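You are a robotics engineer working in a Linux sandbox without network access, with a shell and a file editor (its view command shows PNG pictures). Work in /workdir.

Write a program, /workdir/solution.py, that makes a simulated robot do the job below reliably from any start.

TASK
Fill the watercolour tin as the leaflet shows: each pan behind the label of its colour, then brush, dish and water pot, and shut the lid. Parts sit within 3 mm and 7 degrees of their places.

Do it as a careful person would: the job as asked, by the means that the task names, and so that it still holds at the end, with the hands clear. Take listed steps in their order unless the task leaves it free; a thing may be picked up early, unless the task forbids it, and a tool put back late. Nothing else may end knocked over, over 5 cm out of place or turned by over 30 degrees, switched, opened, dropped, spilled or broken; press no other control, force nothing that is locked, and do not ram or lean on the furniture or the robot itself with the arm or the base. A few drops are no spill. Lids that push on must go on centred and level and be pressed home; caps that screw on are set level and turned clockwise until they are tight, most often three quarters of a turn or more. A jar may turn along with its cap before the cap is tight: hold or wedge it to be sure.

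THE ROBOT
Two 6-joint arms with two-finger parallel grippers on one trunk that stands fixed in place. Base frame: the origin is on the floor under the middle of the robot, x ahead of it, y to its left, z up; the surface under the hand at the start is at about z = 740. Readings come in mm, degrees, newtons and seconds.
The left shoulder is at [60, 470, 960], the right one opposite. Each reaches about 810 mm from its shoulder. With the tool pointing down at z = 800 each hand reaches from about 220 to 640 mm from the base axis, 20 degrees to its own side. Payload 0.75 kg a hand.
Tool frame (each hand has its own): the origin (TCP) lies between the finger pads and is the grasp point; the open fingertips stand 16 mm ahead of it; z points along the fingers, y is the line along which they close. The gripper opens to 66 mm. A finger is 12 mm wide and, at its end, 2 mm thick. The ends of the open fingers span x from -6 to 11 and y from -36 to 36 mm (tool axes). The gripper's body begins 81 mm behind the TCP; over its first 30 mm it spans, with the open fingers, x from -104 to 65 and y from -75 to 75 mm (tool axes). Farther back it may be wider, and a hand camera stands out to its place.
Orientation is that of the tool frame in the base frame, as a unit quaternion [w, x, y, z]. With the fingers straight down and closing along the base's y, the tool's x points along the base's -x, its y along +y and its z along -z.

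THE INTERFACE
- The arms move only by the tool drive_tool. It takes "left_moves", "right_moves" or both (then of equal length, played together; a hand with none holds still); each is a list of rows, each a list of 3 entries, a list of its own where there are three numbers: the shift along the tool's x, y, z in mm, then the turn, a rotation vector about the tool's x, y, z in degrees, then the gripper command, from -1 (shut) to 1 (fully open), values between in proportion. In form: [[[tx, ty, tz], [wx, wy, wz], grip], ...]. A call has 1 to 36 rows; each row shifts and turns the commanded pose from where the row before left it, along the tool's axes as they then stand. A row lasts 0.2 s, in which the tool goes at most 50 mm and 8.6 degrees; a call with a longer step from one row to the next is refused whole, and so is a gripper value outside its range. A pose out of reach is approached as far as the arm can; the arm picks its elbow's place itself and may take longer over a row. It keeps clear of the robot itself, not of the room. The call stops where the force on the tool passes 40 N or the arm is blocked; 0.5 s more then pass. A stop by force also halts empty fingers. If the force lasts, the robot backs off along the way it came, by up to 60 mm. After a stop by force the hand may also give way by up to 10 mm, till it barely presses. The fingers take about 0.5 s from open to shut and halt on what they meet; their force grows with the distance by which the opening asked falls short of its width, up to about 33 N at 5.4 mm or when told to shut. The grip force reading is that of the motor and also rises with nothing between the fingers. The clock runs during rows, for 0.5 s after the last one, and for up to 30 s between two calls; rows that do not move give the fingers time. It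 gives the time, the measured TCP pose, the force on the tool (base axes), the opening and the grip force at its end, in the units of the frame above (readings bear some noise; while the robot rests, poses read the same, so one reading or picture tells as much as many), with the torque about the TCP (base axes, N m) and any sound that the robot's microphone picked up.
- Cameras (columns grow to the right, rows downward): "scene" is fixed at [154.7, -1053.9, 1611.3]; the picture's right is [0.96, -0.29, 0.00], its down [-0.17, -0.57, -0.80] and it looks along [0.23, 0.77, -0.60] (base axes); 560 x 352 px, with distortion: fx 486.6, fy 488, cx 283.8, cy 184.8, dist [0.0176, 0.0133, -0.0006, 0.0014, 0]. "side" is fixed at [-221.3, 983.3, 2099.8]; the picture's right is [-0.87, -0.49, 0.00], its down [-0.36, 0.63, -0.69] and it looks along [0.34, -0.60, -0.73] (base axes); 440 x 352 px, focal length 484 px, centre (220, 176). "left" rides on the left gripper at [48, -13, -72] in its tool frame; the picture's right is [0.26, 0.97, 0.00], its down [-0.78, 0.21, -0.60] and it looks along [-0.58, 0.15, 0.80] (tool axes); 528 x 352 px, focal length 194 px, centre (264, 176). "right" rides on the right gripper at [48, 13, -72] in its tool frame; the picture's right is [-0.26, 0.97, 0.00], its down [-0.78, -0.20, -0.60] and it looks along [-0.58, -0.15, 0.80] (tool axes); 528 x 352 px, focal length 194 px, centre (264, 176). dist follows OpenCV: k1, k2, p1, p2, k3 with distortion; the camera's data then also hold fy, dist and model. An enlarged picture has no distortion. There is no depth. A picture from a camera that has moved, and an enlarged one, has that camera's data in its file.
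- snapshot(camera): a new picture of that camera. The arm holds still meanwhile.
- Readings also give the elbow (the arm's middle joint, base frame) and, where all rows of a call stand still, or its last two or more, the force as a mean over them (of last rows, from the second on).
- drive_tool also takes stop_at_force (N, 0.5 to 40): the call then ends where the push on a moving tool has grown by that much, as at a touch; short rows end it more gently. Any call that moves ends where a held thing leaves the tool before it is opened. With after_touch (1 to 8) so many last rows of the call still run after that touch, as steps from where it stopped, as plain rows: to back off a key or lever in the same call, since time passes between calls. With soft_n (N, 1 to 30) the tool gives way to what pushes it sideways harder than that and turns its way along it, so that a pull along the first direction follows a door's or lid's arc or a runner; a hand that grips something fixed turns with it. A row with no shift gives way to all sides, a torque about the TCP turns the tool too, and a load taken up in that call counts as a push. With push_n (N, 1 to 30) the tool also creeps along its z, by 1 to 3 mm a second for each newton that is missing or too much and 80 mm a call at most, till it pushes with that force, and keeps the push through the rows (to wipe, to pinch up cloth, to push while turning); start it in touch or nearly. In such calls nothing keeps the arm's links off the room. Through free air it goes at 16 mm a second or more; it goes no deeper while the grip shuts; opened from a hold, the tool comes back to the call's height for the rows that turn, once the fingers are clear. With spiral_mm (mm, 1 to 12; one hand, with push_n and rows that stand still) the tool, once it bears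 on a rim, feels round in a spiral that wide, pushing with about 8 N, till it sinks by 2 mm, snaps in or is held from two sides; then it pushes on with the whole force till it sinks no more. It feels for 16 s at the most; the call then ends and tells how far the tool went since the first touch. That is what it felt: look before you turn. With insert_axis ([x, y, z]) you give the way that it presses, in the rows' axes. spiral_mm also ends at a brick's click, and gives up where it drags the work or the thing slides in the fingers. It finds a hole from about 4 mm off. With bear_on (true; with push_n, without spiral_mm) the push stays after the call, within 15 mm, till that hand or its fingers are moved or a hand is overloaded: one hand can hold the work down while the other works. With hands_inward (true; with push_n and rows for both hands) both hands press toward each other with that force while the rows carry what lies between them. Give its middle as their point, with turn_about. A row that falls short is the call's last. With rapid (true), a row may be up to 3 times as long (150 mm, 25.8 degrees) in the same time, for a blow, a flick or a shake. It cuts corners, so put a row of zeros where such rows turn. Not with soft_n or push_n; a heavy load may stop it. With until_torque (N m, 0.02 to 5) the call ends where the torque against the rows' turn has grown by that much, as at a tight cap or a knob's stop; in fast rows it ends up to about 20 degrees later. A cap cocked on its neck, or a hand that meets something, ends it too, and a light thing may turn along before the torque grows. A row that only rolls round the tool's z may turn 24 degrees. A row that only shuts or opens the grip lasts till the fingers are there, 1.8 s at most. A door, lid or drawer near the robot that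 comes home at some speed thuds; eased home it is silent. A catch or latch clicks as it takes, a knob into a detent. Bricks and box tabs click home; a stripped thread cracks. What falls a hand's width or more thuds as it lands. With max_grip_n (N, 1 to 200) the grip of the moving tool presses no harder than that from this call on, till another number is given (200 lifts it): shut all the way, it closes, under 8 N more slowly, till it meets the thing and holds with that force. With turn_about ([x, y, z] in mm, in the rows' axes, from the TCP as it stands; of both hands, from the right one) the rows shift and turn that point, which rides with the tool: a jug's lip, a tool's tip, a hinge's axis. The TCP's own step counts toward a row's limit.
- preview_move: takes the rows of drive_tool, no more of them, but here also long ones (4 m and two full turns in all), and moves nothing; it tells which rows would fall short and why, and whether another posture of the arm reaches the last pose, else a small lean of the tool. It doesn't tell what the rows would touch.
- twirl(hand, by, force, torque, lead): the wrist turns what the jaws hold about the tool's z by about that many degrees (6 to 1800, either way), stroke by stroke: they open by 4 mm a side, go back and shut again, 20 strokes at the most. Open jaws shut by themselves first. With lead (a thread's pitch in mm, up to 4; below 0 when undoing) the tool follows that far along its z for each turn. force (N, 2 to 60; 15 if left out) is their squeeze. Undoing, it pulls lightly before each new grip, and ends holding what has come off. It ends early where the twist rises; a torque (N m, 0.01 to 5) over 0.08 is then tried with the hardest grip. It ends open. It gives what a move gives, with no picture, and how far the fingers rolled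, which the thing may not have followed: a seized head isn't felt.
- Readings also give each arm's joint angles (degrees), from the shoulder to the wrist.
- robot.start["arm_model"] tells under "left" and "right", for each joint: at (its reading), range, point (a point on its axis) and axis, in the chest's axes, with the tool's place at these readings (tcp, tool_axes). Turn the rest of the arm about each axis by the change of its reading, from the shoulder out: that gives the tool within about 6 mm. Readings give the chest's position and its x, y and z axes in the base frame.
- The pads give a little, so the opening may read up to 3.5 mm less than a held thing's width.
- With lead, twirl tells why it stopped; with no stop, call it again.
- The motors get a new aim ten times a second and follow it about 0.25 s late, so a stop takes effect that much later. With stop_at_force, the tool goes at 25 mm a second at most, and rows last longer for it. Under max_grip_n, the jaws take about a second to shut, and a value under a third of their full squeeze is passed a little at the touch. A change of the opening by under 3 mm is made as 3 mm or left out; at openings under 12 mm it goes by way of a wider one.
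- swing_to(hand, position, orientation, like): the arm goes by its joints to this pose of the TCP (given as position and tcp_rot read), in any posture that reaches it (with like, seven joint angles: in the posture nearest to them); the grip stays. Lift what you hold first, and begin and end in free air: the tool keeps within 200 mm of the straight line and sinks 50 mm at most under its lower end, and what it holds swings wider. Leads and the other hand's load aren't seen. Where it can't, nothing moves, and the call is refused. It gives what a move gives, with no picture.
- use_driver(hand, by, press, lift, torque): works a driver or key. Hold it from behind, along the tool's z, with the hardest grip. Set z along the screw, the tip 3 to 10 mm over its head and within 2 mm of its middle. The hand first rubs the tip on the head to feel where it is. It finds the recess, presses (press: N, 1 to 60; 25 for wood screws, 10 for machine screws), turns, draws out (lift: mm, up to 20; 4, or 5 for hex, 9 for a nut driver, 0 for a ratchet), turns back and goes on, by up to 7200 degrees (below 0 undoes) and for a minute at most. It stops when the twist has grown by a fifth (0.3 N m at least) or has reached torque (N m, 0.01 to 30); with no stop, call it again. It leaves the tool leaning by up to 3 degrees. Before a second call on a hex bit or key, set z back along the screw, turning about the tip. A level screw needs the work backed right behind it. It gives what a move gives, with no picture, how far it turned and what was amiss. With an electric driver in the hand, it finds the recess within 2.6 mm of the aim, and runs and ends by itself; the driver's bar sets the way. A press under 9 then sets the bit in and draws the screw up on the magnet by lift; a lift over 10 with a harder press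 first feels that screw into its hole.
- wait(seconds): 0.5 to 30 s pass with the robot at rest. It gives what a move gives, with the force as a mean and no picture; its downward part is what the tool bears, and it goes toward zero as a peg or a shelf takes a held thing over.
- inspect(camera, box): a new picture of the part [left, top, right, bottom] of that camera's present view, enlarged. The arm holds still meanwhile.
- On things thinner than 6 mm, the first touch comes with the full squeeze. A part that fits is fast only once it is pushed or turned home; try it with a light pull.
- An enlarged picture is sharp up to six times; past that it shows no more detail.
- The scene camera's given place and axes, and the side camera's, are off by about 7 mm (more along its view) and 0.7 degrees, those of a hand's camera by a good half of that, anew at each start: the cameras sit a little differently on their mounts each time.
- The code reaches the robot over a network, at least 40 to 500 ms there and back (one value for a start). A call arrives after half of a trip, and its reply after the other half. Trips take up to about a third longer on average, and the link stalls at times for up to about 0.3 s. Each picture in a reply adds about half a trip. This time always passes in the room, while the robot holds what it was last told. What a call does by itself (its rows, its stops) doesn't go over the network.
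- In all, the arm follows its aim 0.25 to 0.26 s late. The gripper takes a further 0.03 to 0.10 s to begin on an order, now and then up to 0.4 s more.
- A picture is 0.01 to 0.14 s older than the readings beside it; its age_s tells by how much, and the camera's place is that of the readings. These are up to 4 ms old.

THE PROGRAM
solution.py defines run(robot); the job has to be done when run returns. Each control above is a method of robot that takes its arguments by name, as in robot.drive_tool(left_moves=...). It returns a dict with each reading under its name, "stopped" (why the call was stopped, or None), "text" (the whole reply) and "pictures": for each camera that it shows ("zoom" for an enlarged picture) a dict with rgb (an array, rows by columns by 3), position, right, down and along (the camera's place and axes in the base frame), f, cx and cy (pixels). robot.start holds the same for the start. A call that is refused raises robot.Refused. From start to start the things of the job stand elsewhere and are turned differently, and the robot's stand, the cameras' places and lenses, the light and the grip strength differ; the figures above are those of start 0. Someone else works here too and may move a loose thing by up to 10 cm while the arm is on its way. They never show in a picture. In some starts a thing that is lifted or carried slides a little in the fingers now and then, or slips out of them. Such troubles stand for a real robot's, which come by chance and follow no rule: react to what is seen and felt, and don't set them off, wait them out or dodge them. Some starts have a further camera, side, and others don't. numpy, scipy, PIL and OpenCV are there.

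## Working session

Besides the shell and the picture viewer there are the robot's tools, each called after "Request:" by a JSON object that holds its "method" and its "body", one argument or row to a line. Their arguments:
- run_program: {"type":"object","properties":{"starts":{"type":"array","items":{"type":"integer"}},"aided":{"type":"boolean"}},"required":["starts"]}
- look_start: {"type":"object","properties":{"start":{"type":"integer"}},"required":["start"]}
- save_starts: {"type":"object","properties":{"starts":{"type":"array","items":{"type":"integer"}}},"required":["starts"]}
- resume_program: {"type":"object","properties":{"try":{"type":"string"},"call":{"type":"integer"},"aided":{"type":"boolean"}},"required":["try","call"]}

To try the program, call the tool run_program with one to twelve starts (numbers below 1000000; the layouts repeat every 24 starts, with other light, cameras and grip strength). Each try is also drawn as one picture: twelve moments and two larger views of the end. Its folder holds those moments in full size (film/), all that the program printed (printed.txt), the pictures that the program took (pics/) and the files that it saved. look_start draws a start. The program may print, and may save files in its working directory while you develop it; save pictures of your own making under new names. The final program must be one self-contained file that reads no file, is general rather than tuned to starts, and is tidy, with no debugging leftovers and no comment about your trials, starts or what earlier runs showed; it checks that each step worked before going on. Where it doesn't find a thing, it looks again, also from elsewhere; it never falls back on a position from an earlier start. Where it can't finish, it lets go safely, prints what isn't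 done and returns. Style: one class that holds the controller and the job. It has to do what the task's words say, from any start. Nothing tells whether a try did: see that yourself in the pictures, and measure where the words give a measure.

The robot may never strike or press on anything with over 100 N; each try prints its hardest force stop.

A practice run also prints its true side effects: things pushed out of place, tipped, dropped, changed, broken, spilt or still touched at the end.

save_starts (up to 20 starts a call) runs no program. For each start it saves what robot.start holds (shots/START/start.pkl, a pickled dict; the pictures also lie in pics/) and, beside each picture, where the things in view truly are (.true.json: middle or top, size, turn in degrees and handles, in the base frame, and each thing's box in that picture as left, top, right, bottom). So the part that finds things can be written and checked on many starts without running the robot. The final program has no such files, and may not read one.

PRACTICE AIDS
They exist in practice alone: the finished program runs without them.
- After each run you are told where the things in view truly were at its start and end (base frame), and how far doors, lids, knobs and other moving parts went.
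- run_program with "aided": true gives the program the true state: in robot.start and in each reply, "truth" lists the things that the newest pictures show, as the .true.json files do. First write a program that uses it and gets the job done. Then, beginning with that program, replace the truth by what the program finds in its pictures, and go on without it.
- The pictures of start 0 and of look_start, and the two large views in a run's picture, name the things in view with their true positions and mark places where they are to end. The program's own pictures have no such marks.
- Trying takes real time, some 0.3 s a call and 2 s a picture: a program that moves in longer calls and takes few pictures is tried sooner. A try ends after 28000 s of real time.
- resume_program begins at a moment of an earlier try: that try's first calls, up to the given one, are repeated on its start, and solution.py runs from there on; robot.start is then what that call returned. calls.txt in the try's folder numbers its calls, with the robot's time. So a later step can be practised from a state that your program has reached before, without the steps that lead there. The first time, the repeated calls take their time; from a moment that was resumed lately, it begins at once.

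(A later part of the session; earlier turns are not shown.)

```bash
cd /workdir && sed -n 800,1200p job.py; cat solution.py; cat devbase.py; cat tinan.py; cat ld.py; cat ed.py
```

```text
                stretch = norm(spot[:2, 3] - finisher.points[1, :2])
                spots.append((35 + 40 * part.relays + .35 * max(stretch - 570, 0) + .05 * abs(yaw) - .1 * (y + 112), spot))
        return spots

    def destination(self, arm, part, hold, spots, limit=np.inf):
        """The best place to bring a part held like this: its cost, its pose and whether it is the part's slot."""
        options = []
        for cost, place, home in [(0, self.tin @ part.slot, True)] + [(*spot, False) for spot in spots]:
            for alike in part.kind.alike if cost < limit else ():
                hand = place @ alike @ inv(hold)
                outside = max(abs(carry(inv(self.tin), carry(hand, arm.eye[:3, 3]))[0]) - 110, 0) if home else 0
                options.append((cost + self.strain(arm, hand) + .08 * outside, hand, place @ alike, home))
        best = limit, None, False
        for cost, hand, place, home in sorted(options, key=lambda option: option[0]):
            if cost < best[0]:
                cost += self.crowding(arm, part, raised(hand, 2), self.width(part.kind, hold) + 8)
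                best = min(best, (cost, place, home), key=lambda option: option[0])
        return best

    def plan(self, part, spots):
        """The best way to take a part: the arm, the hand's pose on the part, and whether it then goes home."""
        kind, options = part.kind, []
        floor = BOARD if part.pose[2, 3] - kind.size[2] > TABLE + 5 else TABLE
        for arm, side, lean in product(self.arms, kind.sides, (0, 8, 15, 20, 25, 30, 35, 40)):
            grasp = frame([kind.grip[0], 0, 0]) @ side @ frame([0, 0, kind.grip[2] + 5 * np.sin(np.radians(lean))],
                                                               pointing_down(0, lean))
            width = self.width(kind, inv(grasp))
            options.append((.3 * self.strain(arm, part.pose @ grasp) + .6 * (width - kind.size[1]), arm, grasp, width))
        best = 200, None, None, False
        for cost, arm, grasp, width in sorted(options, key=lambda option: option[0]):
            if cost < best[0]:
                hand = part.pose @ grasp
                cost += self.crowding(arm, part, hand, width + 12)
                cost += 8 * max(floor - self.hull(hand, width + 12)[:, 2].min(), 0) * (kind is BRUSH)
                more, place, home = self.destination(arm, part, inv(grasp), spots, best[0] - cost)
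                if place is not None:
                    best = cost + more, arm, grasp, home
        return best

    def mat_spots(self, arm, part):
        if gap(self.surveyed, self.tin)[0] > 25:
            self.survey_tin(arm)
        return self.free_spots(part)

    # Picking and placing

    def fetch(self, part):
        """Finds a part, makes sure of it from close by and lifts it."""
        if part.pose is None:
            self.find(part)
        kind = part.kind
        cost, arm, grasp, _ = self.plan(part, [])
        if cost > 35:
            cost, arm, grasp, _ = self.plan(part, self.mat_spots(self.arm, part))
        if arm is None:
            self.lose(part, part.pose)
            raise Trouble('no hand can take it')
        self.engage(arm)
        width = self.width(kind, inv(grasp))
        arm.grip = (width + 12) / 33 - 1
        self.travel(arm, self.within_reach(arm, raised(part.pose @ grasp, 45)))
        self.confirm(arm, part, 6, 7, 4)
        for _ in range(3):
            self.ease(arm, raised(part.pose @ grasp, 15))
            before = part.pose
            self.confirm(arm, part, 1, 1.5, 1)
            if gap(before, part.pose)[0] < 4:
                break
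        if norm(self.ease(arm, part.pose @ grasp, .15)) > 4.5:
            self.lose(part, part.pose)
            raise Trouble('the fingers did not get down beside it')
        error = inv(self.hand(arm)) @ part.pose @ grasp
        arm.hold = frame(error[:3, 3] * [1, 0, 1], turn(turn_of(error) * [0, 1, 0])) @ inv(grasp)
        arm.part, part.last = part, part.pose[:3, 3]
        self.set_opening(arm, 0)
        self.check_grip(arm)
        self.move(arm, self.within_reach(arm, raised(self.hand(arm), 30)), step=12)
        self.see_hold(arm, self.look(arm, self.hand(arm)[:3, 3], 1.5 if kind is BRUSH else 2))

    def confirm(self, arm, part, yaw, shift, height):
        """Measures a loose part from close by and checks its colour."""
        view = self.look(arm, part.pose[:3, 3], 1.4 if part.kind is BRUSH else 2)
        pose = self.see_part(view, part.kind, part.pose, .3 + min(tilt_of(part.pose), 2), yaw, shift, height)
        if pose is None:
            pose = self.see_part(view, part.kind, part.pose, 6, 8, 9, 5)
        if pose is None or self.over_tin(pose[:3, 3]) and pose[2, 3] < INSERT + part.kind.seat - 4:
            part.ghosts.append(part.pose)
            self.lose(part, part.pose)
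            raise Trouble('it is not where it was')
        part.pose, colour = pose, self.colour_of(view, part.kind, pose)
        if colour is not None and part.kind is PAN:
            self.name_things([SimpleNamespace(kind=PAN, pose=pose, colour=colour, doubt=0)])
            if part.pose is not pose:
                raise Trouble('the pan that was taken for it has another colour')

    def check_grip(self, arm):
        if abs(arm.opening + 1 - self.width(arm.part.kind, arm.hold)) > 4:
            raise Trouble('it is not properly in the fingers')

    def see_hold(self, arm, view):
        """Follows the held part if it has clearly slid or turned between the fingers."""
        self.check_grip(arm)
        kind, guess = arm.part.kind, view.hand @ arm.hold
        _, kept = self.match(view, kind, guess, [.1, .3, .1, .2, .1, .2], view.hand)
        if kept < .8:
            pose, share = max((self.match(view, kind, guess, [.5, 8, .5, 4, .3, 4], view.hand, guide)
                               for guide in (slice(None), slice(-64, None))), key=lambda match: match[1])
            if share > max(kept + .15, .75):
                arm.hold = inv(view.hand) @ pose

    def see_both(self, arm, shift):
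        """Measures the held part and the tin in one picture. Returns how far the tin is from where it was thought."""
        view = self.look(arm, carry(self.hand(arm), [15, 0, 0]), 1.4)
        self.see_hold(arm, view)
        tin = self.see_tin(view, .6, shift / 3, shift, 1.2, self.load(arm))
        if tin is None:
            self.survey_tin(arm)
            return np.inf
        moved, self.tin = norm(carry(tin, arm.part.slot[:3, 3]) - carry(self.tin, arm.part.slot[:3, 3])), tin
        return moved

    def deliver(self, arm):
        """Brings the held part home or, if this hand cannot, to where the other hand can take it."""
        part = arm.part
        for _ in range(5):
            cost, place, home = self.destination(arm, part, arm.hold, [])
            if cost > 35:
                cost, place, home = self.destination(arm, part, arm.hold, self.mat_spots(arm, part))
            if place is None:
                break
            alike = inv(part.slot) @ inv(self.tin) @ place
            over = inv(self.tin) @ place
            over[1:3, 3] = -35 if home else -70, part.kind.size[2] + 32
            self.travel(arm, self.within_reach(arm, self.tin @ over @ inv(arm.hold)))
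            if self.see_both(arm, 9) > 20:
                continue
            if not home:
                return self.set_down(arm, level([*carry(self.tin, (inv(self.tin) @ place)[:3, 3])[:2], place[2, 3]], 0)
                                     @ frame(rotation=place[:3, :3]))
            if self.insert(arm, alike):
                self.let_go(arm)
                return self.verify(part, arm)
        raise Trouble('it could not be brought to its place')

    def insert(self, arm, alike):
        """Lowers the held part into its slot. Returns False if the tin has gone."""
        part = arm.part
        depth = part.kind.size[2] - part.kind.seat

        def goal(height, shift=(0, 0)):
            return self.tin @ frame([*shift, height]) @ part.slot @ alike @ inv(arm.hold)

        self.move(arm, self.within_reach(arm, goal(depth + 22)))
        for shift in ((0, 0), (0, 0), (1.3, 0), (-1.3, 0), (0, 1.2), (0, -1.2)):
            for _ in range(3):
                self.ease(arm, goal(depth + 11, shift))
                moved = self.see_both(arm, 3)
                if moved > 20:
                    return False
                if moved < 3:
                    break
            stop = max(-self.hull(inv(self.tin) @ goal(0), arm.opening)[:, 2].min(), 0)
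            if self.lower(arm, goal(0, shift), depth + 1) < min(stop + 2.5, depth - 1.3):
                return True
            self.move(arm, self.within_reach(arm, goal(depth + 20)), step=8)
        raise Trouble('it does not go into its slot')

    def let_go(self, arm):
        part, pose = arm.part, self.hand(arm) @ arm.hold
        self.set_opening(arm, self.width(part.kind, arm.hold) + 8)
        arm.part, part.pose, part.last = None, pose, pose[:3, 3]
        self.move(arm, self.within_reach(arm, raised(self.hand(arm), 15)), step=5)
        arm.grip = 1.
        self.move(arm, self.within_reach(arm, raised(self.hand(arm), 25)), step=12)

    def set_down(self, arm, place):
        part = arm.part
        self.move(arm, self.within_reach(arm, raised(place @ inv(arm.hold), 35)), raised(place @ inv(arm.hold), 15))
        self.ease(arm, raised(place @ inv(arm.hold), -2.5), 0)
        self.let_go(arm)
        part.pose, part.relays = level([*part.pose[:2, 3], place[2, 3]], yaw_of(part.pose)), part.relays + 1
        self.confirm(arm, part, 2, 3, 2)

    def verify(self, part, arm=None):
        """Looks whether a part is home; at first from where the arm stands, if one is given."""
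        part.seated, size = False, (*part.kind.size[:2], part.kind.seat + 2)
        for yaw in (90, 60, 120):
            place = carry(self.tin, part.slot[:3, 3])
            if arm:
                view = self.look(arm, place, 1.5)
            else:
                arm = self.nearest_arm(place)
                view = self.look_from_above(arm, place, 165, -yaw * arm.side, 1.5)
            tin = self.see_tin(view, .6, 1.5, 4, 1.2, [(self.tin @ part.slot, corners(*size))]) if view else None
            if tin is None:
                self.survey_tin(arm)
            else:
                self.tin, part.pose = tin, self.see_part(view, part.kind, tin @ part.slot, 4, 2, 2, 2.5)
                if part.pose is not None:
                    part.rest = inv(tin) @ part.pose
                    part.seated = self.is_home(part)
                    if part.seated or yaw != 90:
                        return
            arm = None
        self.lose(part, self.tin @ part.slot)
        raise Trouble('it is not to be seen in its slot')

    @staticmethod
    def is_home(part):
        error = inv(part.slot) @ part.rest
        return norm(error[:2, 3]) < 2.8 and error[2, 3] < 2.2 and tilt_of(error) < (1.8 if part.kind is BRUSH else 4.5)

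    # The lid

    def fork(self, arm, angle, radius, lean, x=112, behind=0):
        """A hand that comes in from its own side and has the lid's edge between its open fingers."""
        place = np.add(HINGE, [-x * arm.side, behind, 0]) + turn([-angle, 0, 0]) @ [0, -radius, 0]
        return self.tin @ frame(place, pointing_down(90 - 82 * arm.side, lean, arm.side * max(70 - angle, 0)))

    def raise_lid(self):
        """Swings the lid over its hinge, to where it can be pushed down from above."""
        self.survey_tin(self.arm)
        for (radius, lean), arm in product(((105, 48), (105, 60), (80, 48), (80, 60), (80, 72)), self.arms):
            if all(self.reaches(arm, self.fork(arm, angle, radius, lean, behind=15)) for angle in (135, 90, 40)):
                break
        else:
            raise Trouble('no hand reaches it')
        self.engage(arm)
        arm.grip = 1.
        self.travel(arm, self.within_reach(arm, self.fork(arm, LID_OPEN, radius, lean, 175, 15)))
        tin = self.see_tin(self.look(arm), .6, 3, 9, 1.2)
        if tin is None or gap(tin, self.tin)[0] > 15:
            raise Trouble('the tin has moved')
        self.tin = tin
        self.move(arm, self.fork(arm, LID_OPEN, radius, lean, behind=15), step=10)
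        self.move(arm, *[self.fork(arm, angle, radius, lean) for angle in range(130, 39, -5)])
        self.move(arm, self.fork(arm, 40, radius, lean, behind=8), self.fork(arm, 40, radius, lean, 160, 8), step=8)
        self.lid_angle = 56
        self.move(arm, self.within_reach(arm, raised(self.hand(arm), 70)))

    def on_lid(self, arm, angle, above, lean):
        """A hand with its shut fingertips over the lid's outer face, near the catch."""
        place = carry(inv(self.tin) @ self.lid(angle), [-10 * arm.side, -52, above])
        return self.tin @ frame(place, pointing_down(90 - 70 * arm.side, lean))

    def press_lid(self):
        arm = self.nearest_arm(carry(self.tin, [0, -56, 0]))
        lean = next(lean for lean in range(10, 61, 5) if lean == 60 or all(
            self.reaches(arm, self.on_lid(arm, angle, 10, lean)) for angle in (self.lid_angle, 0)))
        self.engage(arm)
        arm.grip = -1.
        self.travel(arm, self.within_reach(arm, self.on_lid(arm, self.lid_angle, 40, lean)))
        self.move(arm, *[self.on_lid(arm, angle, 0, lean) for angle in np.arange(self.lid_angle + 4, 4, -4)], step=10)
        for depth in range(-6, 16, 3):
            self.ease(arm, self.on_lid(arm, 0, -depth, lean), 0, brief=True)
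        self.lid_angle = 0
        self.move(arm, self.within_reach(arm, raised(self.hand(arm), 40)), step=10)

    # Recovering

    def back_off(self):
        """Gets the working arm free after a mishap and notes a part that it has lost."""
        arm = self.arm
        self.anchor(arm)
        part = arm.part
        if part and abs(arm.opening + 1 - self.width(part.kind, arm.hold)) > 4:
            self.set_opening(arm, min(self.width(part.kind, arm.hold), 40) + 14 if arm.opening < 40 else 66)
            self.lose(part, self.hand(arm))
            arm.part = None
        hand = self.hand(arm)
        self.move(arm, self.within_reach(arm, raised(hand, max(TRAVEL + 5 - hand[2, 3], 5))), step=10)

    def persist(self, name, step, done, attempts):
        """Repeats a step until it has worked."""
        for _ in range(attempts):
            try:
                if not done():
                    step()
            except (Trouble, self.robot.Refused) as trouble:
                print('%s: %s' % (name, trouble))
                try:
                    self.back_off()
                except (Trouble, self.robot.Refused):
                    self.anchor(self.arm)
        return done()

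    def install(self, part):
        if not self.arm.part:
            self.fetch(part)
        self.deliver(self.arm)

    # The job

    def run(self):
        for arm in self.arms:
            self.anchor(arm)
        for arm in self.arms[::-1]:
            self.calibrate(arm)
            for x in (390, 530):
                self.scan_at(x, self.tin[1, 3] + 305 * arm.side)
        for part in self.parts:
            self.persist(part.name, lambda: self.install(part), lambda: part.seated, 8)
        for arm in self.arms:
            self.park(arm)


def run(robot):
    Job(robot).run()
import sys; sys.path.insert(0,'/workdir')
from devbase import *
def exp(j,P):
    for arm in j.arms: j.anchor(arm)
    for arm in j.arms[::-1]:
        j.calibrate(arm)
        for x in (390, 530): j.scan_at(x, j.tin[1, 3] + 305 * arm.side)
    for part in j.parts:
        if not j.persist(part.name, lambda: j.install(part), lambda: part.seated, 3): return
    j.tag='check'
    for part in j.parts: j.verify(part)
    j.tag='lid'
    j.raise_lid()
    for yaw in (-90,-45): j.look_from_above(j.arm,j.lid(56)[:3,3],260,yaw*j.arm.side,1.3); j.say(P.truth['lid'],P.truth['tin'])
    j.press_lid()
    for yaw,d in ((-90,250),(-45,300),(0,300)): j.look_from_above(j.arm,j.lid(0)[:3,3],d,yaw*j.arm.side,1.5); j.say(P.truth['lid'],P.truth['tin'])
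def run(robot): main(robot,exp)
from job import *
from devrun import *
import traceback,sys,time
def rel(A,B): D=inv(A)@B; return f'{D[:3,3].round(1)} {turn_of(D).round(1)}'
def tr(P,n):
    if n not in P.truth or 'tin' not in P.truth: return ''
    t=P.truth[n]; tin=P.truth['tin']; T=level(tin['centre'][:2]+[0],tin['yaw'])
    return f"TRUE {t['centre']} tilt {t['tilt']} off {(carry(inv(T),t['centre'])[:2]-SLOTS[n]).round(1)} dyaw {(t['yaw']-tin['yaw']+45)%90-45} tin {tin['centre'][:2]} {tin['yaw']}"
class Dev(Job):
    def __init__(s,robot):
        s.moves=[]; s.views=[]; s.tag=''; s.f=open('trace.txt','w'); super().__init__(robot)
    def say(s,*a): print(f'[{s.robot.n} v{len(s.views)-1} {s.robot.last.get("clock",0):.0f}s]',*a,file=s.f,flush=True)
    steps=None
    def ease(s,arm,g,*a,**k):
        q=arm.joints.copy(); e=super().ease(arm,g,*a,**k); s.moves.append((arm.name,q,arm.joints.copy(),g,e,arm.lag.copy(),sys._getframe(1).f_code.co_name))
        f=s.robot.last[arm.name+'_contact_force']; t=s.robot.last['text']; snd=' '.join(l for l in t.split('\n') if 'click' in l or 'thud' in l or 'sound' in l)
        if s.steps is not None: s.steps.append(f'({e[0]:.1f} {e[1]:.1f} {e[2]:.1f}|{f[2]:.0f}{snd})')
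        else: s.say('  ease',sys._getframe(1).f_code.co_name,f'z{g[2,3]:.1f}',e.round(1),f,snd)
        return e
    def look(s,arm,*a,**k):
        v=super().look(arm,*a,**k); v.arm=arm.name; v.truth=dict(s.robot.truth); v.tag=s.tag+' '+sys._getframe(1).f_code.co_name; v.call=s.robot.n; v.fits=[]; v.calls=[]; s.views.append(v); return v
    def fit(s,view,image,guess,start,edges,*a):
        r=super().fit(view,image,guess,start,edges,*a); s.lastfit=r
        if hasattr(view,'fits'): view.fits.append((r[0],edges))
        return r
    def search(s,*a): r=super().search(*a); s.lastscore=r[1]; return r
    def match(s,view,kind,guess,spread,pivot=None,*a):
        r=super().match(view,kind,guess,spread,pivot,*a); p,h,sh=s.lastfit
        view.calls.append(('part',[n for n,x in KINDS.items() if x is kind][0],guess,spread,pivot,r))
        s.say('  part',sys._getframe(2).f_code.co_name,h,round(sh,2),round(float(s.lastscore),2),rel(guess,r[0]),f'z{r[0][2,3]:.1f}'); return r
    def lower(s,arm,g,c):
        s.steps=[]; h=super().lower(arm,g,c); s.say('  lower',round(h,1),' '.join(s.steps)); s.steps=None; return h
    def see_tin(s,view,*a,**k):
        g=s.tin; r=super().see_tin(view,*a,**k); p,h,sh=s.lastfit
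        view.calls.append(('tin',[(x.seated,x.rest) for x in s.parts],g,a,k,r))
        s.say('  tin',sys._getframe(1).f_code.co_name,'OK' if r is not None else 'FAIL',h,round(sh,2),round(float(s.lastscore),2),rel(g,r) if r is not None else '',f'z{p[2,3]:.1f} tilt{tilt_of(p):.1f}'); return r
    def calibrate_eye(s,arm): r=super().calibrate_eye(arm); s.say('eye',arm.name,r[0],r[1][:3,3].round(1)); return r
    def calibrate(s,arm): s.tag='cal'; super().calibrate(arm); s.say('offsets',arm.offset.round(1),arm.white); s.tag='scan'
    def scan(s,*a):
        super().scan(*a); s.say('scan',' '.join(f'{p.name}:{p.pose[0,3]:.0f},{p.pose[1,3]:.0f},{yaw_of(p.pose):.0f}/{colour_misfit(p.colour,p.paint):.0f}' for p in s.parts if p.pose is not None and not p.seated))
    def plan(s,part,spots):
        t=time.time(); r=super().plan(part,spots); s.say(' plan',len(spots),round(r[0],1),r[1] and (r[1].name,round(tilt_of(r[2])),round(yaw_of(r[2]))),r[3],f'{time.time()-t:.1f}s'); return r
    def install(s,part): s.tag=part.name; s.say('INSTALL',part.name); super().install(part)
    def is_home(s,part):
        r=Job.is_home(part); s.say(' HOME' if r else ' NOT HOME',part.name,rel(part.slot,part.rest),tr(s.robot,part.name)); return r
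    def back_off(s): s.say('TROUBLE',sys.exc_info()[1],s.arm.opening); super().back_off()
KINDS=dict(PAN=PAN,DISH=DISH,POT=POT,BRUSH=BRUSH,PALE_PAN=PALE_PAN)
def main(robot,exp=lambda j,P:j.run(),cls=Dev):
    P=Proxy(robot); j=cls(P); t=time.time()
    try: exp(j,P)
    except Exception: traceback.print_exc(file=sys.stdout)
    for a in j.arms: a.part=None
    P.save(moves=j.moves,views=j.views,arms=j.arms)
    print('not seated:',[p.name for p in j.parts if not p.seated],'shut',j.shut,f'real {time.time()-t:.0f}s cpu {time.process_time():.0f}s')
from ld import *
from devbase import rel
L,j=load(sys.argv[1]); V=L['views']; ims=[]
fit=j.fit
def f(view,image,guess,start,edges,*a): 
    r=fit(view,image,guess,start,edges,*a); j.last=r+(edges,start); return r
j.fit=f
for i in map(int,sys.argv[2:]):
    v=V[i]; c=[c for c in v.calls if c[0]=='tin'][0]; j.tin=c[2]
    for p,s in zip(j.parts,c[1]): p.seated,p.rest=s if isinstance(s,tuple) else (s,p.slot)
    a=(.6,c[3][1],c[3][2],1.2,c[3][4]) if sys.argv[1]=='019' else c[3]
    r=j.see_tin(v,*a); print(i,j.last[1],round(j.last[2],2),rel(j.tin,r) if r is not None else None, r is not None and (r[2,3].round(1),tilt_of(r).round(1)))
    im=draw(j,v,j.last[4],j.last[3],1.5,(0,0,255))
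    for u in j.project(v,j.last[0],j.last[3][:,:3])*1.5: cv2.circle(im,(int(u[0]),int(u[1])),2,(0,255,255),-1)
    ims.append(im)
mont(ims,'pics/m.png',2,1)
from job import *
import pickle,sys,glob
from mont import mont
np.set_printoptions(precision=2,suppress=True,linewidth=200)
def load(run):
    L=pickle.load(open(sorted(glob.glob(f'/workdir/runs/{run}*/log.pkl'),key=len)[0],'rb'))
    class R: start=L['start']
    return L,Job(R)
def draw(j,v,T,E,k=1,col=(0,255,255),im=None):
    if im is None: im=cv2.resize(v.rgb[...,::-1],None,fx=k,fy=k,interpolation=cv2.INTER_CUBIC)
    for u in j.project(v,T,E[:,:3])*k:
        if np.abs(u).max()<5000: cv2.circle(im,(int(u[0]),int(u[1])),0 if k==1 else 1,col,-1)
    return im
class Ed:
    def __init__(s,p='/workdir/job.py'): s.p=p; s.s=open(p).read()
    def rep(s,a,b):
        assert s.s.count(a)==1,(s.s.count(a),a); s.s=s.s.replace(a,b)
    def block(s,a,b,new):
        assert s.s.count(a)==1,(s.s.count(a),a); i=s.s.index(a); k=s.s.index(b,i+1); s.s=s.s[:i]+new+s.s[k:]
    def save(s): compile(s.s,s.p,'exec'); open(s.p,'w').write(s.s)
```

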